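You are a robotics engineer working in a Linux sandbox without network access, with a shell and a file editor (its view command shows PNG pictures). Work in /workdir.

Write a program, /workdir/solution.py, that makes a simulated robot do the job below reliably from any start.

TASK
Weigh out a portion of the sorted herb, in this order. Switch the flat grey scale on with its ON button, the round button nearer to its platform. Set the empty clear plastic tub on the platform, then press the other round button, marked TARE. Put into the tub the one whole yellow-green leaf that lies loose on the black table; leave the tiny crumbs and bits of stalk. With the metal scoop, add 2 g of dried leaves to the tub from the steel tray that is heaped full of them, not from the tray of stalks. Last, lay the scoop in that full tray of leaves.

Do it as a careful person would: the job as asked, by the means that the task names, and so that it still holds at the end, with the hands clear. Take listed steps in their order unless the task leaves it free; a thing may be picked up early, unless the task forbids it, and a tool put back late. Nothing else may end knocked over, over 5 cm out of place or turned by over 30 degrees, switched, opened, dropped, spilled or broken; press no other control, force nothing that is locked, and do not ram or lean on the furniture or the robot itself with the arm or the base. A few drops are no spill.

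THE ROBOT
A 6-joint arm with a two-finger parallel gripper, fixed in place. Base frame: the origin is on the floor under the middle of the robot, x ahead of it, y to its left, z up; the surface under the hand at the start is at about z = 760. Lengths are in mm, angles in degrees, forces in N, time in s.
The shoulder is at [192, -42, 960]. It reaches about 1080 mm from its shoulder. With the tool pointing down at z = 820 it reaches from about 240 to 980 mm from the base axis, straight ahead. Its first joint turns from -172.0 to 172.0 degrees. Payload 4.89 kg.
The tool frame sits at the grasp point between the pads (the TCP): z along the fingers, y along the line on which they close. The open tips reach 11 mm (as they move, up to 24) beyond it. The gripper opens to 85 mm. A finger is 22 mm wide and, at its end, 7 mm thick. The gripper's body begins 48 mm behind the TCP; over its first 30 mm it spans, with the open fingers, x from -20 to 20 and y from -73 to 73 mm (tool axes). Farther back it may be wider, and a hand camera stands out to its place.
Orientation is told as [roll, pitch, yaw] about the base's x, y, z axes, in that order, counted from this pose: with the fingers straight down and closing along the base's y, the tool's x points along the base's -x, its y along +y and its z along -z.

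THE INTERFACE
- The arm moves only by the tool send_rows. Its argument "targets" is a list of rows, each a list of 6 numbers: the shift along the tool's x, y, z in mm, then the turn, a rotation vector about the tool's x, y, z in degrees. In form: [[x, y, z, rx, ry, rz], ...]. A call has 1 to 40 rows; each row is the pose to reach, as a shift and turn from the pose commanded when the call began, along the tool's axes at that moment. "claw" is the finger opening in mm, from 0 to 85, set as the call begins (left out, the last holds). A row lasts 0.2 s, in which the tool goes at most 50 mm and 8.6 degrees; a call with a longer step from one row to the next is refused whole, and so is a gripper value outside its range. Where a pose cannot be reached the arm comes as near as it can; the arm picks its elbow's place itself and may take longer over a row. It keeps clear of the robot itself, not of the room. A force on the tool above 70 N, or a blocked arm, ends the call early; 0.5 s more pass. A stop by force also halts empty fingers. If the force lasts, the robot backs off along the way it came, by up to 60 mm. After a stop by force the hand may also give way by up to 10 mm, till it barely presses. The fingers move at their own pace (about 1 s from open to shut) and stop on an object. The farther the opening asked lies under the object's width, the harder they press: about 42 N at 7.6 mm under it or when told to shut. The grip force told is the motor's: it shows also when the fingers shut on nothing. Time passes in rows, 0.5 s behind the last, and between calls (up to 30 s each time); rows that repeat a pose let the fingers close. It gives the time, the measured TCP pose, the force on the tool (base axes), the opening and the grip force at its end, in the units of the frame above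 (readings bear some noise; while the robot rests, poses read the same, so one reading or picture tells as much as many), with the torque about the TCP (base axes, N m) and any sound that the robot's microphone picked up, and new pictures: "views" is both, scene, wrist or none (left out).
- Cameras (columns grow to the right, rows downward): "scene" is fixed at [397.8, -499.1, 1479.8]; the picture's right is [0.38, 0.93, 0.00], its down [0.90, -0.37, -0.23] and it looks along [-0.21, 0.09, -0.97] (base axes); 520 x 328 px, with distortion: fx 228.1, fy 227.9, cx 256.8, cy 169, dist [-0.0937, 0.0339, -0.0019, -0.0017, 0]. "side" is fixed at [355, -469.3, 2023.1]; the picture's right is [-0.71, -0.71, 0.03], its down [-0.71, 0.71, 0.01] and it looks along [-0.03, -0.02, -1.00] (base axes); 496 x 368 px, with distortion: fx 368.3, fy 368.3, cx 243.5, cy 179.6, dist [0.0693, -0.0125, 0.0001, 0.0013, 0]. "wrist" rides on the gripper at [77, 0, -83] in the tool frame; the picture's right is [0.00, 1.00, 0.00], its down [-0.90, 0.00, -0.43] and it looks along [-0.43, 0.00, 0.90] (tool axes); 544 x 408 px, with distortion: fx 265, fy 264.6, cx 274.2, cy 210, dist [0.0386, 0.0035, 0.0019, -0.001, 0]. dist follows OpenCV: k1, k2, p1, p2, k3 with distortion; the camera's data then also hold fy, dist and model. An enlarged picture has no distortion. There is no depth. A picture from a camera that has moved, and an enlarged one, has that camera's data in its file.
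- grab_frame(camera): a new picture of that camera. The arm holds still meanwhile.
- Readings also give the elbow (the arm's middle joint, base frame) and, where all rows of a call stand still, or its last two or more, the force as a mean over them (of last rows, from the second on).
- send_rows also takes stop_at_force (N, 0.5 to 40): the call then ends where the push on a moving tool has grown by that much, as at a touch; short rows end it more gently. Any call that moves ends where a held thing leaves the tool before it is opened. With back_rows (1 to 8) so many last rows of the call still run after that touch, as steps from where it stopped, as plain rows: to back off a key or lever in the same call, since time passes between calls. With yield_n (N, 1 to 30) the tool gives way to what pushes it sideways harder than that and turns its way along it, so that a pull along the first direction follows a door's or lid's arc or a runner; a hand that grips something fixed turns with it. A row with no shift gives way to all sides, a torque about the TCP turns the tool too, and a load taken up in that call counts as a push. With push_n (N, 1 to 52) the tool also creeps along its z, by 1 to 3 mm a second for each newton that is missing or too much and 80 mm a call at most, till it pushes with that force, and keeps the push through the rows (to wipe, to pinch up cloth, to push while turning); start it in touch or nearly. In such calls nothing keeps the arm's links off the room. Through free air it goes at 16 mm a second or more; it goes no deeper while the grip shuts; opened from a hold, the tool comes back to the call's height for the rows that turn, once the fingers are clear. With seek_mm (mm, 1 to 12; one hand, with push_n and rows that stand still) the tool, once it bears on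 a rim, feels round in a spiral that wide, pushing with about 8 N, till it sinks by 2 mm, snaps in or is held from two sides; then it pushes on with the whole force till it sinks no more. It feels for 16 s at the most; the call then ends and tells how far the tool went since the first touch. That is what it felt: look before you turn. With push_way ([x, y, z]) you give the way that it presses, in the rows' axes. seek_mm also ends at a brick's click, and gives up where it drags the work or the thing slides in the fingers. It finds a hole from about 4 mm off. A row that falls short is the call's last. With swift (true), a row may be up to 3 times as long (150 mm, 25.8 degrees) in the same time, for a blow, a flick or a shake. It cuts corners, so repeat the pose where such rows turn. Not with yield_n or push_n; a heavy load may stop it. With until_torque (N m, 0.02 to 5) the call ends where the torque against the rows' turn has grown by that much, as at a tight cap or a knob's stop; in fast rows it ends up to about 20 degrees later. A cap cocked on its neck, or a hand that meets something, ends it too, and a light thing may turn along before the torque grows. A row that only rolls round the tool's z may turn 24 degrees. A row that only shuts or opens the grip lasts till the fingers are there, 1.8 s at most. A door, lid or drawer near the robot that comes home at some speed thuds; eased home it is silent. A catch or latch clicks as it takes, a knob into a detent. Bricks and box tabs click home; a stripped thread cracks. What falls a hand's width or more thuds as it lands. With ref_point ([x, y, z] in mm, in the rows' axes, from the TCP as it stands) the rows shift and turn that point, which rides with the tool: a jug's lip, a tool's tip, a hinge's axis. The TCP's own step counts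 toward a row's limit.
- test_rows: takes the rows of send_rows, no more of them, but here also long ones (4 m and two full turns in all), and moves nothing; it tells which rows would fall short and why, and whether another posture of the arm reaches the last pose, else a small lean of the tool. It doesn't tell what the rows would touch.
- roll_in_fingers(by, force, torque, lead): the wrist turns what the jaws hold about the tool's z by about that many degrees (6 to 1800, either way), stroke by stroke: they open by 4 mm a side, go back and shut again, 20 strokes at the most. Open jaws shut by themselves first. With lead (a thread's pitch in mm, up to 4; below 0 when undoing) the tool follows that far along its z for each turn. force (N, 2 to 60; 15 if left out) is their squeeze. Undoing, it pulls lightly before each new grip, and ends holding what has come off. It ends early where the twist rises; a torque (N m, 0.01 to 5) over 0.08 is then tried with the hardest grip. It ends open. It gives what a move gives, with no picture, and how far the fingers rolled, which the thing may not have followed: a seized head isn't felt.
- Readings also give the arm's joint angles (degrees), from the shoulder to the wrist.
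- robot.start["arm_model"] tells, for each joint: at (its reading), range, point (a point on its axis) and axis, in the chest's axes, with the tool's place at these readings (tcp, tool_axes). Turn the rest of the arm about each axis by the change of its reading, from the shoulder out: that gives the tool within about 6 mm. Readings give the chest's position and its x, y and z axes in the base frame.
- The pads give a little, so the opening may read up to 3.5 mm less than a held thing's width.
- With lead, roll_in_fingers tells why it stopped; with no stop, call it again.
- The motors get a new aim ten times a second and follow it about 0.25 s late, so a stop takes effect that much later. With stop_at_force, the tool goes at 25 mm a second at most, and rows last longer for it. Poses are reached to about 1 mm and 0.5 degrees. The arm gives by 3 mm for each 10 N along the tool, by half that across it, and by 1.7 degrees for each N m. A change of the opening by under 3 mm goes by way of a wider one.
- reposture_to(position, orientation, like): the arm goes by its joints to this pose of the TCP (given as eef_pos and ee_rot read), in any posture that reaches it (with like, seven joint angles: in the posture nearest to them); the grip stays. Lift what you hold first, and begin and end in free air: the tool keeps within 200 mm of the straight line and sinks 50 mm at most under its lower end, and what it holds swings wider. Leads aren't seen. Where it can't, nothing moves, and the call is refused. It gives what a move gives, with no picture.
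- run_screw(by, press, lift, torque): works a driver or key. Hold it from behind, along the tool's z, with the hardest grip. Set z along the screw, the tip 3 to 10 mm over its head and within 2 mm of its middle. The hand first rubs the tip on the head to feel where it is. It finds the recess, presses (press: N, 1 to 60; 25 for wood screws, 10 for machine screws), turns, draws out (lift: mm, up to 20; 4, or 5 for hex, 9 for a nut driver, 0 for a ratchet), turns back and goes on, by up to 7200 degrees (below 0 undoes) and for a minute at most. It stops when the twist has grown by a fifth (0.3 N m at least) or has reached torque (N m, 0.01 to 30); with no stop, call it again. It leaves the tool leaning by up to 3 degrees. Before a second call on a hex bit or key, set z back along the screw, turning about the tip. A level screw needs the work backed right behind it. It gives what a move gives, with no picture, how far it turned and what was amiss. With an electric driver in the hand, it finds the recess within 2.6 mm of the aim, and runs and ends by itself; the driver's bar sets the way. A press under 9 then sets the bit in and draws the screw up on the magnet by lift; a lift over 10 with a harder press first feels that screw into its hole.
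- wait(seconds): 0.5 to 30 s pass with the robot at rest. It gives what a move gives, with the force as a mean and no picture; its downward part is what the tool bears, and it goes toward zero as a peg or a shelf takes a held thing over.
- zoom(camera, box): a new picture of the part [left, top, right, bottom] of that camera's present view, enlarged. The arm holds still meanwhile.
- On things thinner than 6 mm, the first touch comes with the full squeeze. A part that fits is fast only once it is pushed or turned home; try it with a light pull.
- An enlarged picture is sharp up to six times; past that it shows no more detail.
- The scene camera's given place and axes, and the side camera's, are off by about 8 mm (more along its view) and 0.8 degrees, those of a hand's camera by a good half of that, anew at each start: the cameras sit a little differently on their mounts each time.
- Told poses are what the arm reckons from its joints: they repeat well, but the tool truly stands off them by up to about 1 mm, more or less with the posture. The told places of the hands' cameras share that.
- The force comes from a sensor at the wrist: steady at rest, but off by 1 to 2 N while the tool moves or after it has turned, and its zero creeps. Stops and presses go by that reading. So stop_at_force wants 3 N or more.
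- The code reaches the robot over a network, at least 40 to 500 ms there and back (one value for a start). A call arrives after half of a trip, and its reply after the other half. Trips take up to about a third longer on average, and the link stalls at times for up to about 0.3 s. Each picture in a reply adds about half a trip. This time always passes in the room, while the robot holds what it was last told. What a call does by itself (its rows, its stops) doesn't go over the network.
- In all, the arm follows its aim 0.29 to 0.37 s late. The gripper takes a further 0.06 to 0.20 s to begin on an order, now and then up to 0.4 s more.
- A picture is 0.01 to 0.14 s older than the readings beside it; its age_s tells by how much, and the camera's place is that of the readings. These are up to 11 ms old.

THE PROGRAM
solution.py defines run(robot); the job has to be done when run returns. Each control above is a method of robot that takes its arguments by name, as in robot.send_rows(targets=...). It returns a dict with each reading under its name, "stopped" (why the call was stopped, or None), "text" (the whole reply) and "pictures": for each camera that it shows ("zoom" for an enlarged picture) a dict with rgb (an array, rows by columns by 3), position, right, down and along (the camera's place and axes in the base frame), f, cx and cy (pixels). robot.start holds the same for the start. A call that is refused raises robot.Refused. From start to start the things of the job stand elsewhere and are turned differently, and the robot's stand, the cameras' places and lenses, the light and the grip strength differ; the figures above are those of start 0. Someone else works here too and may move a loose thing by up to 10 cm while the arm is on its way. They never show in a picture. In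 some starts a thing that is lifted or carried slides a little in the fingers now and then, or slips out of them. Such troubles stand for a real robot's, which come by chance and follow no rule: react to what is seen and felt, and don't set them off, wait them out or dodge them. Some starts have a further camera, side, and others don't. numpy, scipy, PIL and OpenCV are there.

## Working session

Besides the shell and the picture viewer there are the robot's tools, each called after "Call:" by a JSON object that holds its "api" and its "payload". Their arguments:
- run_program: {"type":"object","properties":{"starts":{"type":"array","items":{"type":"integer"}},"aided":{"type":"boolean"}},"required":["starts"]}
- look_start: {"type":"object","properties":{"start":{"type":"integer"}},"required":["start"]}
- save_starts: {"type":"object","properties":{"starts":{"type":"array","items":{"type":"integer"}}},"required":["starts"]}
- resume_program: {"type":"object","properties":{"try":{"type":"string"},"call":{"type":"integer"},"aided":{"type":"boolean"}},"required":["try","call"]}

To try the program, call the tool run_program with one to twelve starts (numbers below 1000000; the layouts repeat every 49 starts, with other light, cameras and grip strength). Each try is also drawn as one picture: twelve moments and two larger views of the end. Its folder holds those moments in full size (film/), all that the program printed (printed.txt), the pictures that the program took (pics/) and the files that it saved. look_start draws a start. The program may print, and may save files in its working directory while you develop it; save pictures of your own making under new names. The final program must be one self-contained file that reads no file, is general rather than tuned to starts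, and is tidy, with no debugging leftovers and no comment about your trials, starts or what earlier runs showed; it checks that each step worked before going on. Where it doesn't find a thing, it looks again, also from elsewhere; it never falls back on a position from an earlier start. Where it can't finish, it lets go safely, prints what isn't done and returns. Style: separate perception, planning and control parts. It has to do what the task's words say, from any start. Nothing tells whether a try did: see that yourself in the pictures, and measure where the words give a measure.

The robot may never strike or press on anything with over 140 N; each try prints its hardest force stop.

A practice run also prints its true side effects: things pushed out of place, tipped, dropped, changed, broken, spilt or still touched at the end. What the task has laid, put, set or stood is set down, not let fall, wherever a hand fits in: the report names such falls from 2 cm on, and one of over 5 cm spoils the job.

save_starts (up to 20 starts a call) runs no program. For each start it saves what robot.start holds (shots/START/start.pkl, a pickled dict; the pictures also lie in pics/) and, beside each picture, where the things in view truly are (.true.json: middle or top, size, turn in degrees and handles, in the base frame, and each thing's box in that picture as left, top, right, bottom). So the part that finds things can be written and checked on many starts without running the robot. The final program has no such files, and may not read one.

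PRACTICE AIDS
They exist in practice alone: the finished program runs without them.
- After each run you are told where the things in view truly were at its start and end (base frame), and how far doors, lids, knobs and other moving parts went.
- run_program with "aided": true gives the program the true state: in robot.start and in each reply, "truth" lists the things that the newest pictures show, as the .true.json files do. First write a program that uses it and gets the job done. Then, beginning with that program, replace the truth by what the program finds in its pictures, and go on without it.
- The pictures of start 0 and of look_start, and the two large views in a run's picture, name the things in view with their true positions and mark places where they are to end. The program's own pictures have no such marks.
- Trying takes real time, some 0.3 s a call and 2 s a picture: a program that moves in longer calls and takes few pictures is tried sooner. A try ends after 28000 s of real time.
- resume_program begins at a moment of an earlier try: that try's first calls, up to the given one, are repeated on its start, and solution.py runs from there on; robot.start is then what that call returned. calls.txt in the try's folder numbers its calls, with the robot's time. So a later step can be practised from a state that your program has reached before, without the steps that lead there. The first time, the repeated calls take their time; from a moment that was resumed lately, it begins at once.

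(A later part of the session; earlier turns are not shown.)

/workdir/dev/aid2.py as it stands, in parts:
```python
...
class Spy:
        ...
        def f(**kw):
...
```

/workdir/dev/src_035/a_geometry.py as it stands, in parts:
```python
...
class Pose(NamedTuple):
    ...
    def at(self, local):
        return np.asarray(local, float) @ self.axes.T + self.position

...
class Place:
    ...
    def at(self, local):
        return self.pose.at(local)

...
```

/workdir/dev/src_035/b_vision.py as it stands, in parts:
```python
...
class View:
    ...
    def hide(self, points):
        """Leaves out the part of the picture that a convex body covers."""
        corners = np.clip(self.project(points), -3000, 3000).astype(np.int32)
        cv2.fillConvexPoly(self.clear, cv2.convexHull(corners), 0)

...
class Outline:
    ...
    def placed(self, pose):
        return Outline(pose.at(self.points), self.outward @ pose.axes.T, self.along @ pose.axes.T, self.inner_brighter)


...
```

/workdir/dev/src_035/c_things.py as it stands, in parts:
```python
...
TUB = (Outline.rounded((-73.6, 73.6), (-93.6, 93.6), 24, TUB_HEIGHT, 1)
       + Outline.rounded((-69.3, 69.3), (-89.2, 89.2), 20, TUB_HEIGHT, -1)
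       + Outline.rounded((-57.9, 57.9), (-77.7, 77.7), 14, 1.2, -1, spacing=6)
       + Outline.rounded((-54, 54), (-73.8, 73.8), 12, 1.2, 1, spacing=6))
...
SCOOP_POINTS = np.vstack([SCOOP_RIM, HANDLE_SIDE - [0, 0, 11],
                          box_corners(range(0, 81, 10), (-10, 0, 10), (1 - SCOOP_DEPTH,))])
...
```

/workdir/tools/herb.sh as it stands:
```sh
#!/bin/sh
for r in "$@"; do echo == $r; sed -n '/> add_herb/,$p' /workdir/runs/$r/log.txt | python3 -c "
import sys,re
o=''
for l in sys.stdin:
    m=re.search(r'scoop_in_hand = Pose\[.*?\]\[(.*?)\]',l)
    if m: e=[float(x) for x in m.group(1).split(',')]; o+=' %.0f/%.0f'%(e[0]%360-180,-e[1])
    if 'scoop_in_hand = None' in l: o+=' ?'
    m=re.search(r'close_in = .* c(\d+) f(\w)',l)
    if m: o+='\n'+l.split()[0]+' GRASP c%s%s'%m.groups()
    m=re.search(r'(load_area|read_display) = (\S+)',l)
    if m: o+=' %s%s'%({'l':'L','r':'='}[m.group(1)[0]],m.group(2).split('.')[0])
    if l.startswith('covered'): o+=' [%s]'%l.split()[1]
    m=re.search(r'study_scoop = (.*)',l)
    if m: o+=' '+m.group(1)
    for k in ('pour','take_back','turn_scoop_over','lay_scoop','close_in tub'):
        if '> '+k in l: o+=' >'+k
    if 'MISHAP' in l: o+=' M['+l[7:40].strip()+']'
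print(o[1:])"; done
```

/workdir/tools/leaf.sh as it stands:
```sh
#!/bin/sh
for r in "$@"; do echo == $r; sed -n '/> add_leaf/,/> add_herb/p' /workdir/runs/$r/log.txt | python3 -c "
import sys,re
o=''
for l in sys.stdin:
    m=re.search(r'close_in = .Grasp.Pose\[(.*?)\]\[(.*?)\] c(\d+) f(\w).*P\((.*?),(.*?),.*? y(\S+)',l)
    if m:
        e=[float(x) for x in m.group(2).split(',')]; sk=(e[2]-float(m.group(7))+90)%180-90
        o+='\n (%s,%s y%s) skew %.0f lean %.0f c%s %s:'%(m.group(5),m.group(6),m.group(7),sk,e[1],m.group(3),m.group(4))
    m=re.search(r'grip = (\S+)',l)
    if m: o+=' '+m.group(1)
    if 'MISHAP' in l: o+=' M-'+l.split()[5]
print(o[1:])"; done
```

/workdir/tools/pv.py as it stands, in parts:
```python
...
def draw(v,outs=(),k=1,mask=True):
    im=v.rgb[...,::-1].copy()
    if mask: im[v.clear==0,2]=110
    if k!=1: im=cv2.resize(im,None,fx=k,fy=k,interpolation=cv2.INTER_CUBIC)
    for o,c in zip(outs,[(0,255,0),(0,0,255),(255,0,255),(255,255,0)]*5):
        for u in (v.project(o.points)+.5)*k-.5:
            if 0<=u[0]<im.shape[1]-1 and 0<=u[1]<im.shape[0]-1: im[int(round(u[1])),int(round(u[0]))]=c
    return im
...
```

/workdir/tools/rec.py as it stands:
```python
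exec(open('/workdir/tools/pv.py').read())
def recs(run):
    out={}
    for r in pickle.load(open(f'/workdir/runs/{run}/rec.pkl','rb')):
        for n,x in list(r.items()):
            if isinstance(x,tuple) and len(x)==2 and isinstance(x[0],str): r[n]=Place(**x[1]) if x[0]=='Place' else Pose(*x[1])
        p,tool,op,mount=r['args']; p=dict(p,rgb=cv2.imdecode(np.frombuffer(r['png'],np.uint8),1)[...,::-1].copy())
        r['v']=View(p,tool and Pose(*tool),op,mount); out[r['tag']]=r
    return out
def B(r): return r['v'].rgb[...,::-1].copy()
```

Call:
{"api": "run_program", "payload": {"starts": [26,35,7,0,9,12,15,18,21,29], "aided": true}}

```text
start 26: the program ran to its end; ended at 6426 s after 4263 calls; force stops 0; side effects: scoop was dropped, not set down; tea scoop was let fall 7 cm into its place; picture: runs/040_start26/film.png
truly, at the start (base frame, mm): scale power button middle [226.0, -529.0, 777.0], slid to -0.0 (shut 0.0, open 2.0); weighing tub middle [33.0, -650.0, 782.0], turned 175.0 degrees; scale platform top [305.0, -588.0, 781.0], turned -135.0 degrees; scale tare button middle [210.0, -514.0, 777.0], slid to -0.0 (shut 0.0, open 2.0); stemmed leaf middle [348.0, -469.0, 763.0], turned 124.0 degrees; tea scoop middle [424.0, -297.0, 777.0], turned -47.0 degrees; herb tray middle [697.0, -563.0, 782.0], turned -135.0 degrees; herb tray top [697.0, -563.0, 763.0], turned -135.0 degrees
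truly, at the end (base frame, mm): scale power button middle [226.0, -529.0, 777.0], slid to -0.0 (shut 0.0, open 2.0); weighing tub middle [305.0, -587.0, 803.0], turned 135.0 degrees; scale platform top [305.0, -588.0, 781.0], turned -135.0 degrees; scale tare button middle [210.0, -514.0, 777.0], slid to -0.0 (shut 0.0, open 2.0); stemmed leaf middle [287.0, -606.0, 787.0], turned 58.0 degrees; tea scoop middle [505.0, -658.0, 796.0], turned -116.0 degrees; herb tray middle [697.0, -563.0, 782.0], turned -135.0 degrees; herb tray top [697.0, -563.0, 763.0], turned -135.0 degrees; kitchen scale middle [283.0, -566.0, 770.0], turned -135.0 degrees; leaf crumb middle [332.0, -728.0, 761.0], turned -125.0 degrees; stalk end middle [425.0, -569.0, 761.0], turned 15.0 degrees; small screw lid middle [120.0, -884.0, 767.0], turned -135.0 degrees; stalk tray middle [552.0, -743.0, 782.0], turned -135.0 degrees
truly, parts that move: scale power button slides from 0 (shut) to 2 (open) mm: -0 at the start, -0 to 1.3 on the way, -0 at the end; scale tare button slides from 0 (shut) to 2 (open) mm: -0 at the start, -0 to 1.2 on the way, -0 at the end
Stopped: the fingers did not get round the scoop. Not done: adding 2 g of dried leaves; laying the scoop in the tray; checking the portion at the end.
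1161 [1118] =0 2167 2044 1169 [691] =0 161 1220 area 1977

start 35: the program ran to its end; ended at 1052 s after 673 calls; force stops 0; side effects: spilled 3 ml or g; scoop was dropped, not set down; something was spilt; tea scoop was let fall 5 cm into its place; picture: runs/040_start35/film.png
truly, at the start (base frame, mm): scale power button middle [584.0, -315.0, 777.0], slid to -0.0 (shut 0.0, open 2.0); weighing tub middle [533.0, -573.0, 782.0], turned 60.0 degrees; scale platform top [681.0, -300.0, 781.0], turned -90.0 degrees; scale tare button middle [562.0, -315.0, 777.0], slid to -0.0 (shut 0.0, open 2.0); stemmed leaf middle [705.0, -177.0, 763.0], turned 18.0 degrees; tea scoop middle [666.0, -28.0, 777.0], turned 71.0 degrees; herb tray middle [941.0, -6.0, 782.0], turned -90.0 degrees; herb tray top [941.0, -6.0, 763.0], turned -90.0 degrees; stalk end middle [739.0, -8.0, 761.0], turned -55.0 degrees; stalk end middle [752.0, -202.0, 761.0], turned 60.0 degrees; kitchen scale middle [650.0, -300.0, 770.0], turned -90.0 degrees; stalk end middle [740.0, 164.0, 761.0], turned 10.0 degrees; leaf jar middle [888.0, 241.0, 886.0], turned -78.0 degrees; stalk tray middle [966.0, -235.0, 782.0], turned -90.0 degrees
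truly, at the end (base frame, mm): scale power button middle [584.0, -315.0, 777.0], slid to -0.0 (shut 0.0, open 2.0); weighing tub middle [681.0, -300.0, 803.0], turned 1.0 degrees; scale platform top [681.0, -300.0, 781.0], turned -90.0 degrees; scale tare button middle [562.0, -315.0, 777.0], slid to -0.0 (shut 0.0, open 2.0); stemmed leaf middle [686.0, -328.0, 787.0], turned 142.0 degrees; tea scoop middle [988.0, -45.0, 793.0], turned -25.0 degrees; herb tray middle [941.0, -6.0, 782.0], turned -90.0 degrees; herb tray top [941.0, -6.0, 763.0], turned -90.0 degrees; kitchen scale middle [650.0, -300.0, 770.0], turned -90.0 degrees; leaf crumb middle [800.0, -380.0, 761.0], turned -80.0 degrees; stalk end middle [752.0, -202.0, 761.0], turned 60.0 degrees; small screw lid middle [760.0, -640.0, 767.0], turned -90.0 degrees; stalk tray middle [966.0, -235.0, 782.0], turned -90.0 degrees; open packing jar middle [825.0, -715.0, 812.0], turned -75.0 degrees; syrup pump middle [1003.0, -630.0, 924.0], slid to -0.0 (shut 0.0, open 13.0)
truly, parts that move: scale power button slides from 0 (shut) to 2 (open) mm: -0 at the start, -0 to 1.2 on the way, -0 at the end; scale tare button slides from 0 (shut) to 2 (open) mm: -0 at the start, -0 to 1.3 on the way, -0 at the end; syrup pump slides from 0 (shut) to 13 (open) mm: -0 at the start, -0 to -0 on the way, -0 at the end
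Stopped: there is no way to grip the scoop. Not done: adding 2 g of dried leaves; laying the scoop in the tray; checking the portion at the end.
771 [966] =0 1771 1435 [525] =0 1504 [565] =0 2691 1107 [1204] =0 2390 1632 1329 [891] =0 988 958 [496] =2 1320 2163 area 2904

start 7: the program ran to its end; ended at 421 s after 227 calls; force stops 0; side effects: none; picture: runs/040_start7/film.png
truly, at the start (base frame, mm): scale power button middle [584.0, -265.0, 777.0], slid to -0.0 (shut 0.0, open 2.0); weighing tub middle [524.0, -568.0, 782.0], turned -118.0 degrees; scale platform top [681.0, -250.0, 781.0], turned -90.0 degrees; scale tare button middle [562.0, -265.0, 777.0], slid to -0.0 (shut 0.0, open 2.0); stemmed leaf middle [573.0, -134.0, 763.0], turned -165.0 degrees; tea scoop middle [617.0, 23.0, 777.0], turned 150.0 degrees; herb tray middle [941.0, 44.0, 782.0], turned -90.0 degrees; herb tray top [941.0, 44.0, 763.0], turned -90.0 degrees; kitchen scale middle [650.0, -250.0, 770.0], turned -90.0 degrees
truly, at the end (base frame, mm): scale power button middle [584.0, -265.0, 777.0], slid to -0.0 (shut 0.0, open 2.0); weighing tub middle [682.0, -252.0, 803.0], turned 180.0 degrees; scale platform top [681.0, -250.0, 781.0], turned -90.0 degrees; scale tare button middle [562.0, -265.0, 777.0], slid to -0.0 (shut 0.0, open 2.0); stemmed leaf middle [683.0, -274.0, 787.0], turned -166.0 degrees; tea scoop middle [925.0, 43.0, 790.0], turned -152.0 degrees; herb tray middle [941.0, 44.0, 782.0], turned -90.0 degrees; herb tray top [941.0, 44.0, 763.0], turned -90.0 degrees; kitchen scale middle [650.0, -250.0, 770.0], turned -90.0 degrees; leaf crumb middle [800.0, -330.0, 761.0], turned -80.0 degrees; stalk end middle [752.0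, -152.0, 761.0], turned 60.0 degrees; small screw lid middle [760.0, -590.0, 767.0], turned -90.0 degrees; stalk tray middle [966.0, -185.0, 782.0], turned -90.0 degrees; open packing jar middle [825.0, -665.0, 812.0], turned -75.0 degrees; syrup pump middle [1003.0, -580.0, 924.0], slid to -0.0 (shut 0.0, open 13.0)
truly, parts that move: scale power button slides from 0 (shut) to 2 (open) mm: -0 at the start, -0 to 1.2 on the way, -0 at the end; scale tare button slides from 0 (shut) to 2 (open) mm: -0 at the start, -0 to 1.2 on the way, -0 at the end; syrup pump slides from 0 (shut) to 13 (open) mm: -0 at the start, -0 to -0 on the way, -0 at the end
Done: the leaf and 2 g of dried leaves are in the tub, and the scoop lies in the tray.
853 [391] =0 1446 [741] =0 708 [935] =2 101 215 493 [1095] =2 area 2202

start 0: the program ran to its end; ended at 357 s after 191 calls; force stops 0; side effects: none; picture: runs/040_start0/film.png
truly, at the start (base frame, mm): scale power button middle [190.0, -564.0, 777.0], slid to -0.0 (shut 0.0, open 2.0); weighing tub middle [-13.0, -790.0, 782.0], turned -51.0 degrees; scale platform top [269.0, -623.0, 781.0], turned -135.0 degrees; scale tare button middle [175.0, -549.0, 777.0], slid to -0.0 (shut 0.0, open 2.0); stemmed leaf middle [353.0, -508.0, 763.0], turned -1.0 degrees; tea scoop middle [479.0, -139.0, 777.0], turned -102.0 degrees; herb tray middle [661.0, -599.0, 782.0], turned -135.0 degrees; herb tray top [661.0, -599.0, 763.0], turned -135.0 degrees; kitchen scale middle [247.0, -601.0, 770.0], turned -135.0 degrees
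truly, at the end (base frame, mm): scale power button middle [190.0, -564.0, 777.0], slid to -0.0 (shut 0.0, open 2.0); weighing tub middle [269.0, -624.0, 803.0], turned -46.0 degrees; scale platform top [269.0, -623.0, 781.0], turned -135.0 degrees; scale tare button middle [175.0, -549.0, 777.0], slid to -0.0 (shut 0.0, open 2.0); stemmed leaf middle [250.0, -640.0, 787.0], turned -2.0 degrees; tea scoop middle [655.0, -588.0, 790.0], turned 161.0 degrees; herb tray middle [661.0, -599.0, 782.0], turned -135.0 degrees; herb tray top [661.0, -599.0, 763.0], turned -135.0 degrees; kitchen scale middle [247.0, -601.0, 770.0], turned -135.0 degrees; leaf crumb middle [297.0, -764.0, 761.0], turned -125.0 degrees; stalk end middle [389.0, -604.0, 761.0], turned 15.0 degrees; small screw lid middle [85.0, -919.0, 767.0], turned -135.0 degrees; stalk tray middle [517.0, -779.0, 782.0], turned -135.0 degrees; open packing jar middle [78.0, -1018.0, 812.0], turned -120.0 degrees; syrup pump middle [264.0, -1084.0, 924.0], slid to -0.0 (shut 0.0, open 13.0)
truly, parts that move: scale power button slides from 0 (shut) to 2 (open) mm: -0 at the start, -0 to 1.3 on the way, -0 at the end; scale tare button slides from 0 (shut) to 2 (open) mm: -0 at the start, -0 to 1.2 on the way, -0 at the end; syrup pump slides from 0 (shut) to 13 (open) mm: -0 at the start, -0 to -0 on the way, -0 at the end
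Done: the leaf and 2 g of dried leaves are in the tub, and the scoop lies in the tray.
1073 [1001] =0 885 [21] =2 694 [589] =2 area 3216

start 9: the program ran to its end; ended at 342 s after 217 calls; force stops 0; side effects: none; picture: runs/040_start9/film.png
truly, at the start (base frame, mm): scale power button middle [190.0, -564.0, 777.0], slid to -0.0 (shut 0.0, open 2.0); weighing tub middle [15.0, -675.0, 782.0], turned 72.0 degrees; scale platform top [270.0, -623.0, 781.0], turned -135.0 degrees; scale tare button middle [175.0, -549.0, 777.0], slid to -0.0 (shut 0.0, open 2.0); stemmed leaf middle [494.0, -275.0, 763.0], turned -171.0 degrees; tea scoop middle [562.0, -179.0, 777.0], turned 134.0 degrees; herb tray middle [661.0, -599.0, 782.0], turned -135.0 degrees; herb tray top [661.0, -599.0, 763.0], turned -135.0 degrees; kitchen scale middle [248.0, -601.0, 770.0], turned -135.0 degrees
truly, at the end (base frame, mm): scale power button middle [190.0, -564.0, 777.0], slid to -0.0 (shut 0.0, open 2.0); weighing tub middle [271.0, -625.0, 803.0], turned 135.0 degrees; scale platform top [270.0, -623.0, 781.0], turned -135.0 degrees; scale tare button middle [175.0, -549.0, 777.0], slid to -0.0 (shut 0.0, open 2.0); stemmed leaf middle [257.0, -644.0, 787.0], turned 176.0 degrees; tea scoop middle [647.0, -593.0, 793.0], turned 168.0 degrees; herb tray middle [661.0, -599.0, 782.0], turned -135.0 degrees; herb tray top [661.0, -599.0, 763.0], turned -135.0 degrees; kitchen scale middle [248.0, -601.0, 770.0], turned -135.0 degrees; leaf crumb middle [297.0, -764.0, 761.0], turned -125.0 degrees; stalk end middle [389.0, -604.0, 761.0], turned 15.0 degrees; small screw lid middle [85.0, -919.0, 767.0], turned -135.0 degrees; stalk tray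 middle [517.0, -779.0, 782.0], turned -135.0 degrees; open packing jar middle [78.0, -1018.0, 812.0], turned -120.0 degrees; syrup pump middle [264.0, -1084.0, 924.0], slid to -0.0 (shut 0.0, open 13.0)
truly, parts that move: scale power button slides from 0 (shut) to 2 (open) mm: -0 at the start, -0 to 1.2 on the way, -0 at the end; scale tare button slides from 0 (shut) to 2 (open) mm: -0 at the start, -0 to 1.3 on the way, -0 at the end; syrup pump slides from 0 (shut) to 13 (open) mm: -0 at the start, -0 to -0 on the way, -0 at the end
Done: the leaf and 2 g of dried leaves are in the tub, and the scoop lies in the tray.
2627 2009 [1148] =2 area 2374

start 12: the program ran to its end; ended at 397 s after 191 calls; force stops 0; side effects: none; picture: runs/040_start12/film.png
truly, at the start (base frame, mm): weighing tub middle [476.0, -575.0, 782.0], turned -5.0 degrees; scale platform top [581.0, -250.0, 781.0], turned -90.0 degrees; stemmed leaf middle [541.0, -86.0, 763.0], turned -44.0 degrees; tea scoop middle [404.0, 55.0, 777.0], turned -164.0 degrees; herb tray middle [841.0, 44.0, 782.0], turned -90.0 degrees; herb tray top [841.0, 44.0, 763.0], turned -90.0 degrees; leaf jar middle [788.0, 291.0, 886.0], turned -78.0 degrees
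truly, at the end (base frame, mm): scale power button middle [483.0, -265.0, 777.0], slid to -0.0 (shut 0.0, open 2.0); weighing tub middle [582.0, -250.0, 803.0], turned 1.0 degrees; scale platform top [581.0, -250.0, 781.0], turned -90.0 degrees; scale tare button middle [462.0, -265.0, 777.0], slid to -0.0 (shut 0.0, open 2.0); stemmed leaf middle [581.0, -274.0, 787.0], turned -45.0 degrees; tea scoop middle [821.0, 39.0, 793.0], turned -151.0 degrees; herb tray middle [841.0, 44.0, 782.0], turned -90.0 degrees; herb tray top [841.0, 44.0, 763.0], turned -90.0 degrees; kitchen scale middle [550.0, -250.0, 770.0], turned -90.0 degrees; leaf crumb middle [700.0, -330.0, 761.0], turned -80.0 degrees; stalk end middle [652.0, -152.0, 761.0], turned 60.0 degrees; small screw lid middle [660.0, -590.0, 767.0], turned -90.0 degrees; stalk tray middle [866.0, -186.0, 782.0], turned -90.0 degrees; open packing jar middle [725.0, -665.0, 812.0], turned -75.0 degrees; syrup pump middle [903.0, -580.0, 924.0], slid to -0.0 (shut 0.0, open 13.0)
truly, parts that move: scale power button slides from 0 (shut) to 2 (open) mm: -0 at the start, -0 to 1.3 on the way, -0 at the end; scale tare button slides from 0 (shut) to 2 (open) mm: -0 at the start, -0 to 1.3 on the way, -0 at the end; syrup pump slides from 0 (shut) to 13 (open) mm: -0 at the start, -0 to -0 on the way, -0 at the end
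Done: the leaf and 2 g of dried leaves are in the tub, and the scoop lies in the tray.
1007 [138] =0 1483 [1507] =2 211 [1376] =2 101 82 332 [1527] =2 area 3175

start 15: the program ran to its end; ended at 377 s after 203 calls; force stops 0; side effects: none; picture: runs/040_start15/film.png
truly, at the start (base frame, mm): scale power button middle [533.0, -265.0, 777.0], slid to -0.0 (shut 0.0, open 2.0); weighing tub middle [448.0, -638.0, 782.0], turned -26.0 degrees; scale platform top [631.0, -250.0, 781.0], turned -90.0 degrees; scale tare button middle [512.0, -265.0, 777.0], slid to -0.0 (shut 0.0, open 2.0); stemmed leaf middle [668.0, 151.0, 763.0], turned -178.0 degrees; tea scoop middle [460.0, 246.0, 777.0], turned 66.0 degrees; herb tray middle [891.0, 44.0, 782.0], turned -90.0 degrees; herb tray top [891.0, 44.0, 763.0], turned -90.0 degrees; kitchen scale middle [600.0, -250.0, 770.0], turned -90.0 degrees
truly, at the end (base frame, mm): scale power button middle [533.0, -265.0, 777.0], slid to -0.0 (shut 0.0, open 2.0); weighing tub middle [633.0, -251.0, 803.0], turned 0.0 degrees; scale platform top [631.0, -250.0, 781.0], turned -90.0 degrees; scale tare button middle [512.0, -265.0, 777.0], slid to -0.0 (shut 0.0, open 2.0); stemmed leaf middle [632.0, -289.0, 787.0], turned -171.0 degrees; tea scoop middle [873.0, 45.0, 792.0], turned -152.0 degrees; herb tray middle [891.0, 44.0, 782.0], turned -90.0 degrees; herb tray top [891.0, 44.0, 763.0], turned -90.0 degrees; kitchen scale middle [600.0, -250.0, 770.0], turned -90.0 degrees; leaf crumb middle [750.0, -330.0, 761.0], turned -80.0 degrees; stalk end middle [702.0, -152.0, 761.0], turned 60.0 degrees; small screw lid middle [710.0, -590.0, 767.0], turned -90.0 degrees; stalk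 tray middle [916.0, -186.0, 782.0], turned -90.0 degrees; open packing jar middle [775.0, -665.0, 812.0], turned -75.0 degrees; syrup pump middle [953.0, -580.0, 924.0], slid to -0.0 (shut 0.0, open 13.0)
truly, parts that move: scale power button slides from 0 (shut) to 2 (open) mm: -0 at the start, -0 to 1.4 on the way, -0 at the end; scale tare button slides from 0 (shut) to 2 (open) mm: -0 at the start, -0 to 1.4 on the way, -0 at the end; syrup pump slides from 0 (shut) to 13 (open) mm: -0 at the start, -0 to -0 on the way, -0 at the end
Done: the leaf and 2 g of dried leaves are in the tub, and the scoop lies in the tray.
1204 [732] =0 893 [1416] =2 561 [1340] =2 area 3289

start 18: the program ran to its end; ended at 397 s after 205 calls; force stops 0; side effects: none; picture: runs/040_start18/film.png
truly, at the start (base frame, mm): weighing tub middle [-18.0, -659.0, 782.0], turned -97.0 degrees; scale platform top [234.0, -588.0, 781.0], turned -135.0 degrees; scale tare button middle [140.0, -514.0, 777.0], slid to -0.0 (shut 0.0, open 2.0); stemmed leaf middle [481.0, -338.0, 763.0], turned -60.0 degrees; tea scoop middle [593.0, -163.0, 777.0], turned -148.0 degrees; herb tray middle [626.0, -563.0, 782.0], turned -135.0 degrees; herb tray top [626.0, -563.0, 763.0], turned -135.0 degrees; small screw lid middle [50.0, -884.0, 767.0], turned -135.0 degrees; open packing jar middle [43.0, -983.0, 812.0], turned -120.0 degrees; filter bag pack middle [-247.0, -955.0, 773.0]; syrup pump middle [228.0, -1048.0, 924.0], slid to -0.0 (shut 0.0, open 13.0)
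truly, at the end (base frame, mm): scale power button middle [155.0, -529.0, 777.0], slid to -0.0 (shut 0.0, open 2.0); weighing tub middle [234.0, -589.0, 803.0], turned 135.0 degrees; scale platform top [234.0, -588.0, 781.0], turned -135.0 degrees; scale tare button middle [140.0, -514.0, 777.0], slid to -0.0 (shut 0.0, open 2.0); stemmed leaf middle [217.0, -603.0, 787.0], turned -50.0 degrees; tea scoop middle [612.0, -553.0, 791.0], turned 165.0 degrees; herb tray middle [626.0, -563.0, 782.0], turned -135.0 degrees; herb tray top [626.0, -563.0, 763.0], turned -135.0 degrees; kitchen scale middle [212.0, -566.0, 770.0], turned -135.0 degrees; leaf crumb middle [262.0, -728.0, 761.0], turned -125.0 degrees; stalk end middle [354.0, -569.0, 761.0], turned 15.0 degrees; small screw lid middle [50.0, -884.0, 767.0], turned -135.0 degrees; stalk tray middle [481.0, -743.0, 782.0], turned -135.0 degrees; open packing jar middle [43.0, -983.0, 812.0], turned -120.0 degrees; syrup pump middle [228.0, -1048.0, 924.0], slid to -0.0 (shut 0.0, open 13.0)
truly, parts that move: scale tare button slides from 0 (shut) to 2 (open) mm: -0 at the start, -0 to 1.2 on the way, -0 at the end; syrup pump slides from 0 (shut) to 13 (open) mm: -0 at the start, -0 to -0 on the way, -0 at the end; scale power button slides from 0 (shut) to 2 (open) mm: -0 at the start, -0 to 1.3 on the way, -0 at the end
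Done: the leaf and 2 g of dried leaves are in the tub, and the scoop lies in the tray.
1233 [588] =0 1364 [1428] =2 418 [1468] =2 area 2343

start 21: the program ran to its end; ended at 433 s after 232 calls; force stops 0; side effects: none; picture: runs/040_start21/film.png
truly, at the start (base frame, mm): scale power button middle [190.0, -564.0, 777.0], slid to -0.0 (shut 0.0, open 2.0); weighing tub middle [28.0, -733.0, 782.0], turned 37.0 degrees; scale platform top [270.0, -623.0, 781.0], turned -135.0 degrees; stemmed leaf middle [596.0, -342.0, 763.0], turned -16.0 degrees; tea scoop middle [296.0, -331.0, 777.0], turned -89.0 degrees; herb tray middle [661.0, -599.0, 782.0], turned -135.0 degrees; herb tray top [661.0, -599.0, 763.0], turned -135.0 degrees; filter bag pack middle [-212.0, -990.0, 773.0]; small screw lid middle [85.0, -919.0, 767.0], turned -135.0 degrees
truly, at the end (base frame, mm): scale power button middle [190.0, -564.0, 777.0], slid to -0.0 (shut 0.0, open 2.0); weighing tub middle [268.0, -629.0, 803.0], turned -44.0 degrees; scale platform top [270.0, -623.0, 781.0], turned -135.0 degrees; scale tare button middle [175.0, -549.0, 777.0], slid to -0.0 (shut 0.0, open 2.0); stemmed leaf middle [254.0, -645.0, 787.0], turned -16.0 degrees; tea scoop middle [647.0, -586.0, 792.0], turned 165.0 degrees; herb tray middle [661.0, -599.0, 782.0], turned -135.0 degrees; herb tray top [661.0, -599.0, 763.0], turned -135.0 degrees; kitchen scale middle [248.0, -601.0, 770.0], turned -135.0 degrees; leaf crumb middle [297.0, -764.0, 761.0], turned -125.0 degrees; stalk end middle [389.0, -604.0, 761.0], turned 15.0 degrees; small screw lid middle [85.0, -919.0, 767.0], turned -135.0 degrees; stalk tray middle [517.0, -779.0, 782.0],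 turned -135.0 degrees; open packing jar middle [78.0, -1018.0, 812.0], turned -120.0 degrees; syrup pump middle [264.0, -1084.0, 924.0], slid to -0.0 (shut 0.0, open 13.0)
truly, parts that move: scale power button slides from 0 (shut) to 2 (open) mm: -0 at the start, -0 to 1.4 on the way, -0 at the end; scale tare button slides from 0 (shut) to 2 (open) mm: -0 at the start, -0 to 1.3 on the way, -0 at the end; syrup pump slides from 0 (shut) to 13 (open) mm: -0 at the start, -0 to -0 on the way, -0 at the end
Done: the leaf and 2 g of dried leaves are in the tub, and the scoop lies in the tray.
1792 [359] =2 2011 1905 1132 1207 419 [1291] =2 area 2858

start 29: the program ran to its end; ended at 361 s after 187 calls; force stops 0; side effects: none; picture: runs/040_start29/film.png
truly, at the start (base frame, mm): scale power button middle [190.0, -494.0, 777.0], slid to -0.0 (shut 0.0, open 2.0); weighing tub middle [2.0, -641.0, 782.0], turned -22.0 degrees; scale platform top [269.0, -552.0, 781.0], turned -135.0 degrees; scale tare button middle [175.0, -478.0, 777.0], slid to -0.0 (shut 0.0, open 2.0); stemmed leaf middle [411.0, -475.0, 763.0], turned -76.0 degrees; tea scoop middle [578.0, -150.0, 777.0], turned 7.0 degrees; herb tray middle [661.0, -528.0, 782.0], turned -135.0 degrees; herb tray top [661.0, -528.0, 763.0], turned -135.0 degrees; kitchen scale middle [247.0, -530.0, 770.0], turned -135.0 degrees; small screw lid middle [85.0, -849.0, 767.0], turned -135.0 degrees
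truly, at the end (base frame, mm): scale power button middle [190.0, -494.0, 777.0], slid to -0.0 (shut 0.0, open 2.0); weighing tub middle [270.0, -552.0, 803.0], turned -46.0 degrees; scale platform top [269.0, -552.0, 781.0], turned -135.0 degrees; scale tare button middle [175.0, -478.0, 777.0], slid to -0.0 (shut 0.0, open 2.0); stemmed leaf middle [254.0, -566.0, 787.0], turned -77.0 degrees; tea scoop middle [652.0, -519.0, 790.0], turned 163.0 degrees; herb tray middle [661.0, -528.0, 782.0], turned -135.0 degrees; herb tray top [661.0, -528.0, 763.0], turned -135.0 degrees; kitchen scale middle [247.0, -530.0, 770.0], turned -135.0 degrees; leaf crumb middle [297.0, -693.0, 761.0], turned -125.0 degrees; stalk end middle [389.0, -533.0, 761.0], turned 15.0 degrees; small screw lid middle [85.0, -849.0, 767.0], turned -135.0 degrees; stalk tray middle [517.0, -708.0, 782.0], turned -135.0 degrees; open packing jar middle [78.0, -948.0, 812.0], turned -120.0 degrees; syrup pump middle [264.0, -1013.0, 924.0], slid to -0.0 (shut 0.0, open 13.0)
truly, parts that move: scale power button slides from 0 (shut) to 2 (open) mm: -0 at the start, -0 to 1.4 on the way, -0 at the end; scale tare button slides from 0 (shut) to 2 (open) mm: -0 at the start, -0 to 1.2 on the way, -0 at the end; syrup pump slides from 0 (shut) to 13 (open) mm: -0 at the start, -0 to -0 on the way, -0 at the end
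Done: the leaf and 2 g of dried leaves are in the tub, and the scoop lies in the tray.
1181 [666] =0 1601 [608] =2 area 3035
```

```bash
cd /workdir && cp -r src dev/src_040; tools/leaf.sh 040_start26 040_start35 040_start7 040_start0 | cut -c1-120; tools/herb.sh 040_start26 040_start35 | cut -c1-900; python3 - <<'E'
exec(open('/workdir/tools/rec.py').read())
ims=[]
for run in ('040_start0','040_start12','040_start15','040_start29','040_start21','040_start9'):
    R=recs(run); r=[r for k,r in R.items() if k.startswith('tub')][-1]
    hold=[q for k,q in R.items() if k.startswith('hover')][-1]['hold']; v=r['v']; v.hide((v.tool@hold).at(SCOOP_POINTS))
    ims.append(draw(v,[TUB.placed(r['tub'].pose)]))
cv2.imwrite('/workdir/view/a.png',np.vstack([np.hstack(ims[:3]),np.hstack(ims[3:])]))
E
```

```text
== 040_start26
 (347,-464 y-58) skew -82 lean 8 c80 T: 37.60 19.30 M-get 33.10
 (345,-469 y-58) skew -82 lean 8 c141 T: 40.30 26.50 M-slipped 33.10
 (369,-458 y-122) skew -0 lean 0 c2 T: 25.60 35.30
== 040_start35
 (707,-174 y21) skew 82 lean 8 c80 T: M-slipped 54.10
 (707,-174 y23) skew 55 lean 0 c119 T: 20.00 M-get 33.90
 (712,-88 y-38) skew 0 lean 0 c0 T: 25.60 35.20
== 040_start7
 (572,-134 y14) skew -90 lean 0 c47 T: 44.40 44.40 54.00
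== 040_start0
 (355,-506 y-3) skew 12 lean -8 c32 T: 25.20 35.10
== 040_start26
255s GRASP c0T 0/42 1/42 6/38 L1161 >pour -3/36 [1118] -7/31 =0 -10/30 -10/25 L2166 -6/19 L2044 -3/19 L1169 >pour -2/29 [691] -5/25 =0 -1/29 -2/23 L160 12/23 L1220 >pour M[what the fingers held slipped out] P(495,-671,40 y68 p-22 r-13 s0.66) =0 [1987] P(494,-671,40 y68 p-24 r-13 s0.67) P(498,-673,38 y66 p-25 r-3 s0.68) P(498,-673,40 y66 p-23 r-3 s0.68) P(498,-673,39 y66 p-22 r-2 s0.68) P(497,-673,39 y66 p-22 r-3 s0.69) P(499,-671,41 y66 p-21 r-4 s0.67) P(498,-671,43 y66 p-18 r-5 s0.67) P(498,-672,40 y66 p-22 r-3 s0.68) P(498,-673,40 y66 p-22 r-3 s0.68) P(498,-673,40 y66 p-23 r-3 s0.68) P(498,-673,39 y66 p-22 r-2 s0.66) P(498,-673,40 y66 p-22 r-3 s0.69) P(498,-670,44 y66 p-18 r-5 s0.67) P(498,-673,39 y66 p-22 r-3 s0.68) P(497,-673,40 y66 p-23 r-2 s0.68) P(497,-673,39 y66 p-22 r-3 s0.68) P(498,-673,40 y66 p-22 r-3 s0.67) M[the fingers did not get round the] P(497,-673,40 y66 p-22 r-4 s0.67
== 040_start35
251s GRASP c150F
286s GRASP c0T 1/41 M[what the fingers held slipped out] P(600,-10,26 y77 p-1 r-12 s0.70) =0 [1]
349s GRASP c0T 0/42 0/42 0/42 L770 >pour -0/43 [966] -1/36 =0 -2/35 -2/34 L1771 -11/25 L1434 >pour -8/24 [525] -14/30 =0 -5/28 -8/19 L1503 >pour -20/22 [565] -20/22 =0 -14/20 -24/18 L2690 M[the scoop has slid in the fingers] =0 [1174]
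577s GRASP c0T M[what the fingers held slipped out] P(594,-12,17 y97 p5 r192 s0.59)
617s GRASP c200F >turn_scoop_over P(498,-21,28 y119 p-0 r-13 s0.64)
671s GRASP c0T -1/42 -1/43 -0/44 L1106 >pour -0/41 [1204] -1/38 =0 1/33 -8/32 L2389 -11/25 L1632 -13/21 L1328 >pour -17/24 [891] -17/23 =0 -16/21 -19/11 L988 M[the scoop has slid in the fingers] =0 [1932]
874s GRASP c0T 1/41 6/36 -11/33 L958 >pour -9/34 [496] 11/31 =2 17/29 18/28 L1319 20/23 L2163 M[what the fingers held slipped out] P(1002,-53,45 y154 p-3 r6 s0.62) =2 [2867] P(1002,-53,45 y154 p-3 r6 s0.63) [2904]
```

View /workdir/view/a.png

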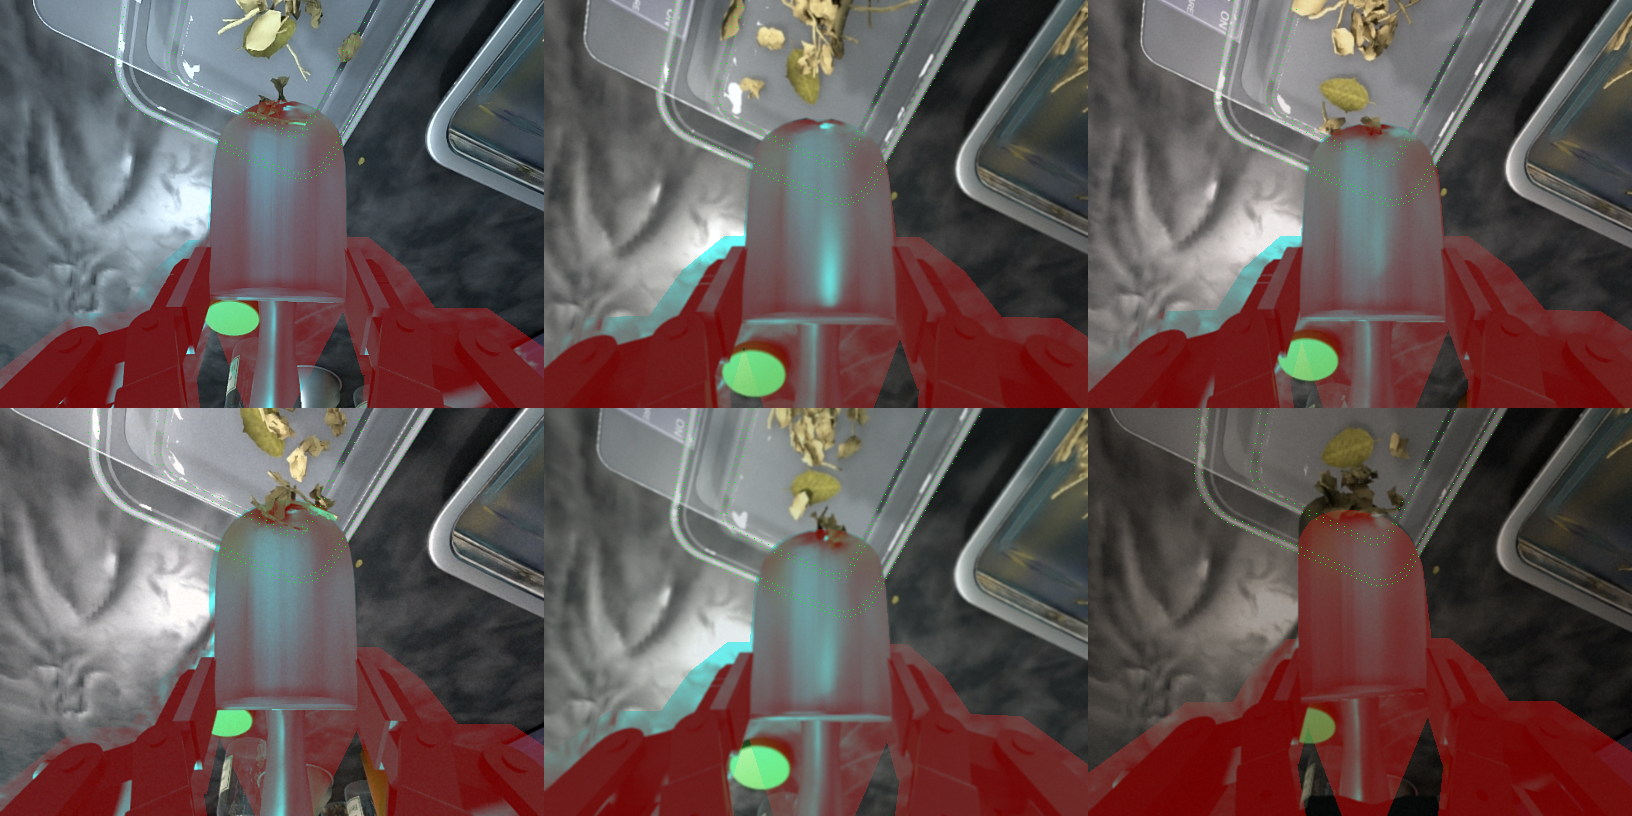

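```bash
cd /workdir && grep -n "slipped out" runs/040_start26/log.txt | head -3; awk 'f&&n<46{print;n++} /> add_herb/{g=1} g&&/MISHAP what the fingers/{f=1}' runs/040_start26/log.txt | grep -v "no:\|find_fallen" | cut -c1-170 | tail -24; grep -B3 "MISHAP what the fingers" runs/040_start35/log.txt | cut -c1-200; tail -22 runs/040_start35/log.txt | cut -c1-170
```

```text
82:MISHAP what the fingers held slipped out of them
155:MISHAP what the fingers held slipped out of them
156:434s #187 pour raised Mishap('what the fingers held slipped out of them')
434s #187 > let_go
436s #188 p80   grip = 30.80
437s #189 > weigh
437s #189 > study_scoop
462s #210 p92   study_scoop = P(495,-671,40 y68 p-22 r-13 s0.66)
462s #210 > let_go
467s #211 p92   grip = 85.10
467s #211 > place_tub
467s #211 > seek tub
470s #213 p93   find_tub = P(305,-586,21 y-45 p-0 r-0 s0.74)
470s #213 p93   seek = P(305,-586,21 y-45 p-0 r-0 s0.74)
474s #216 p95   read_display = 0
covered 1987
477s #219 p97   weigh = [0,2625]
477s #219 > study_scoop
503s #243 p109   study_scoop = P(494,-671,40 y68 p-24 r-13 s0.67)
503s #243 > close_in scoop
513s #246 p110   follow_scoop = P(493,-670,40 y67 p-24 r-13 s0.65)
516s #247 p111   follow_scoop = P(493,-670,40 y68 p-24 r-13 s0.61)
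   stop: stopped in row 4: the force on the tool changed by as much as was asked; the commanded pos [488.8, -685.0, 817.6] [-0.3, -1.0, 0.8]
518s #248 p112   follow_scoop = P(495,-671,40 y67 p-24 r-13 s0.61)
521s #249 > study_scoop
545s #273 p124   study_scoop = P(498,-673,38 y66 p-25 r-3 s0.68)
554s #276 p125   follow_scoop = P(496,-673,38 y66 p-25 r-3 s0.66)
118s #76 p34   close_in = [Grasp(Pose[706.7, -173.7, 786.1][180.0, 8.0, 103.3] c80 fTrue),P(707,-174,0 y21 p-0 r-0 s0.91)]
   stop: stopped in row 6: the force on the tool changed by as much as was asked; the commanded pos [707.0, -174.4, 779.8] [0.6, -0.1, 1.3]
   stop: stopped in row 2: the held thing left the tool; the commanded pose is now the measured one [707.1, -174.3, 783.9] [0.8, 0.4, 0.7]
MISHAP what the fingers held slipped out of them
--
291s #164 p69   scoop_in_hand = Pose[-9.1, -0.5, -5.6][-178.9, -41.2, 0.3]
291s #164 > load_scoop
   stop: stopped in row 9: the held thing left the tool; the commanded pose is now the measured one [660.5, -19.2, 853.9] [-1.2, 0.8, -0.8]
MISHAP what the fingers held slipped out of them
--
577s #284 p131   close_in = [Grasp(Pose[619.2, 3.0, 790.7][-162.8, -40.7, 80.9] c0 fTrue),P(620,-8,28 y92 p0 r-11 s0.59)]
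579s #285 p131   grip = 52.50
   stop: stopped in row 3: the held thing left the tool; the commanded pose is now the measured one [619.9, 2.0, 797.8] [0.3, 1.0, 1.3]
MISHAP what the fingers held slipped out of them
--
958s #439 p206   scoop_in_hand = Pose[-6.9, 0.6, -2.6][-160.4, -22.9, 1.9]
958s #439 p206   load_area = 2163.49
   stop: stopped in row 23: the held thing left the tool; the commanded pose is now the measured on [922.1, -30.2, 914.6] [7.8, -0.8, -0.7]
MISHAP what the fingers held slipped out of them
     no: would fall short: row 1, 2, 3, 4, 5, 6, 7, 8, 9, 10, 11, 20, 21, 22, 23 (row 1: joint 3 at its end (1 is at th
     no: would fall short: row 2, 3 (row 2: joint 3 at its end (1 is at the shoulder); short by 51.0 mm and 24.0 degree
     no: would fall short: row 1, 2, 3, 4, 5, 6, 7, 8, 9, 10, 11, 16 (row 1: joint 3 at its end (1 is at the shoulder);
     no: would fall short: row 2, 3, 12, 13, 14, 15 (row 2: joint 3 at its end (1 is at the shoulder); short by 50.0 mm
     no: would fall short: row 1, 2, 3, 4, 5, 6, 7, 8, 9, 10, 11, 20, 21, 22, 23 (row 1: joint 3 at its end (1 is at th
     no: would fall short: row 1, 2, 3, 12, 13, 14, 15 (row 1: joint 3 at its end (1 is at the shoulder); short by 4.0 
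     no: would fall short: row 1, 2, 3, 4, 5, 6, 7, 8, 9, 10, 11, 20, 21, 22, 23 (row 1: joint 3 at its end (1 is at th
     no: would fall short: row 2, 3, 12, 13, 14, 15 (row 2: joint 3 at its end (1 is at the shoulder); short by 51.0 mm
     no: would fall short: row 1, 2, 3, 4, 5, 6, 7, 8, 9, 10, 11, 20, 21, 22, 23 (row 1: joint 3 at its end (1 is at th
     no: would fall short: row 1, 2, 3 (row 1: joint 3 at its end (1 is at the shoulder); short by 6.0 mm and 2.0 degre
     no: would fall short: row 1, 2, 3, 4, 5, 6, 7, 8, 9, 10, 11, 15 (row 1: joint 3 at its end (1 is at the shoulder);
     no: would fall short: row 1, 2, 3, 12, 13, 14, 15 (row 1: joint 3 at its end (1 is at the shoulder); short by 6.0 
     no: would fall short: row 1, 2, 3, 4, 5, 6, 7, 8, 9, 10, 11, 20, 21, 22, 23 (row 1: joint 3 at its end (1 is at th
     no: would fall short: row 1, 2 (row 1: joint 3 at its end (1 is at the shoulder); short by 60.0 mm and 20.0 degree
     no: would fall short: row 1, 2, 3, 4, 5, 6, 7, 8, 9, 10, 11, 15 (row 1: joint 3 at its end (1 is at the shoulder);
     no: would fall short: row 1, 2, 12, 13, 14 (row 1: joint 3 at its end (1 is at the shoulder); short by 60.0 mm and
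     no: would fall short: row 1, 2, 3, 4, 5, 6, 7, 8, 9, 10, 11, 21, 22, 23 (row 1: joint 3 at its end (1 is at the sh
1023s #669 close_in raised StepFailed('there is no way to grip the scoop')
1023s #669 add_herb raised StepFailed('there is no way to grip the scoop')
1023s #669 > let_go
1049s #670 p235   grip = 85.10
covered 2904
```

View /workdir/runs/040_start35/film.png

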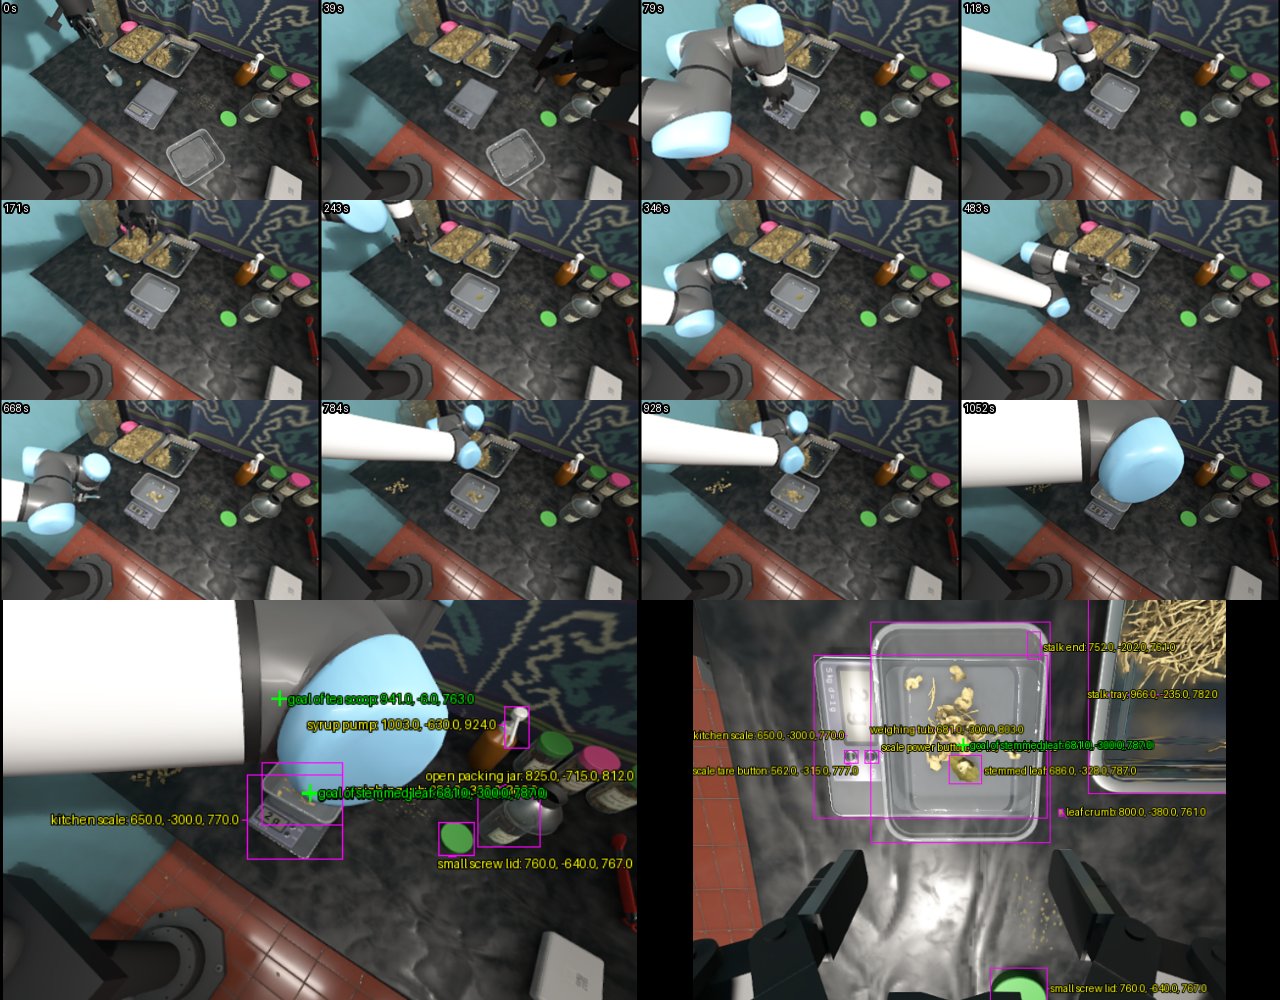

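```bash
cd /workdir && tools/herb.sh 040_start7 040_start0 040_start9 040_start12 040_start15 040_start18 040_start21 040_start29 | sed 's/ P(.*//; s/\[[0-9]*\] //g' | cut -c1-330; for s in 26 35 7 0 9 12 15 18 21 29; do echo $s $(grep -A1 "close_in = .*c0 fTrue.*,2[678] y" runs/040_start$s/log.txt | grep grip | awk '{print $NF}') tub $(grep -A1 -m1 "close_in = " runs/040_start$s/log.txt | grep grip | awk '{print $NF}') leaf $(sed -n '/> add_leaf/,/> add_herb/p' runs/040_start$s/log.txt | grep "grip = 2[456]" | awk '{print $NF}'); done; python3 - <<'E'
import cv2,numpy as np,glob
fs=sorted(glob.glob('/workdir/runs/040_start26/pics/*.png'),key=lambda f:int(f.split('/')[-1].split('_')[0]))
fs=[f for f in fs if 235<=int(f.split('/')[-1].split('_')[0])<=260]; print([f.split('/')[-1] for f in fs])
E
```

```text
== 040_start7
159s GRASP c160F
196s GRASP c0T 1/42 1/42 1/42 L853 >pour 1/42 -0/43 =0 0/42 0/42 L1445 >pour -2/42 1/42 =0 1/42 5/41 L707 >pour 2/43 0/43 =2 1/42 1/42 L100 2/42 L215 1/42 L493 >pour -1/43 1/42 =2 >lay_scoop 2/42
== 040_start0
181s GRASP c0T -1/42 -2/42 -5/40 L1073 >pour -2/42 -5/33 =0 -6/33 -5/26 L885 >pour -14/28 -3/34 =2 -3/34 1/33 L694 >pour -2/34 -2/34 =2 >lay_scoop -3/34
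== 040_start9
188s GRASP c195F
219s GRASP c0T 2/42 5/37 10/34 L2627 16/29 L2009 >pour 13/34 13/37 =2 >lay_scoop 21/35
== 040_start12
150s GRASP c150F
181s GRASP c0T 2/42 1/42 3/41 L1006 >pour 2/42 1/43 =0 0/42 1/38 L1483 >pour -3/43 1/43 =2 2/43 0/42 L211 >pour 1/43 1/44 =2 1/43 7/42 L100 2/43 L82 2/43 L332 >pour 0/44 1/44 =2 >lay_scoop 10/41
== 040_start15
183s GRASP c150F
217s GRASP c0T -2/42 2/42 3/40 L1204 >pour 2/42 -2/42 =0 -2/42 -2/42 L892 >pour -2/42 -3/42 =2 -2/42 -8/39 L560 >pour -2/42 -2/42 =2 >lay_scoop -9/39
== 040_start18
222s GRASP c0T -0/42 -0/42 -1/42 L1232 >pour -1/43 -1/43 =0 -9/41 -4/36 L1364 >pour -0/43 -1/43 =2 -2/43 -0/43 L417 >pour -2/44 -2/44 =2 >lay_scoop -1/43
== 040_start21
164s GRASP c0T -1/42 2/41 8/34 L1791 >pour 11/34 4/30 =2 5/29 15/31 L2010 18/29 L1905 17/23 L1132 ? L1206 M[the scoop has slid in the fingers] =2 [2693]
347s GRASP c0T -3/42 -3/42 -3/42 L419 >pour -3/42 -4/42 =2 >lay_scoop -3/42
== 040_start29
197s GRASP c150F
232s GRASP c0T 0/42 -1/42 -4/38 L1180 >pour -0/40 -2/34 =0 -2/34 -4/30 L1601 >pour -6/30 -7/30 =2 >lay_scoop -2/30
26 59.20 tub 7.20 leaf 26.50 25.60
35 59.20 59.20 52.50 59.20 59.20 tub 7.20 leaf 25.60
7 59.20 tub 7.20 leaf
0 59.10 tub 7.20 leaf 25.20
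9 59.20 tub 7.10 leaf 25.70
12 59.20 tub 7.20 leaf 25.50
15 59.20 tub 7.30 leaf 25.50
18 59.20 tub 7.10 leaf 25.60
21 59.20 59.20 tub 7.00 leaf 25.50
29 59.00 tub 7.20 leaf 24.80
['235_zoom.png', '237_wrist.png', '239_zoom.png', '241_wrist.png', '242_zoom.png', '246_wrist.png', '247_zoom.png', '250_wrist.png', '251_zoom.png', '254_wrist.png', '256_wrist.png', '258_zoom.png', '260_wrist.png']
```

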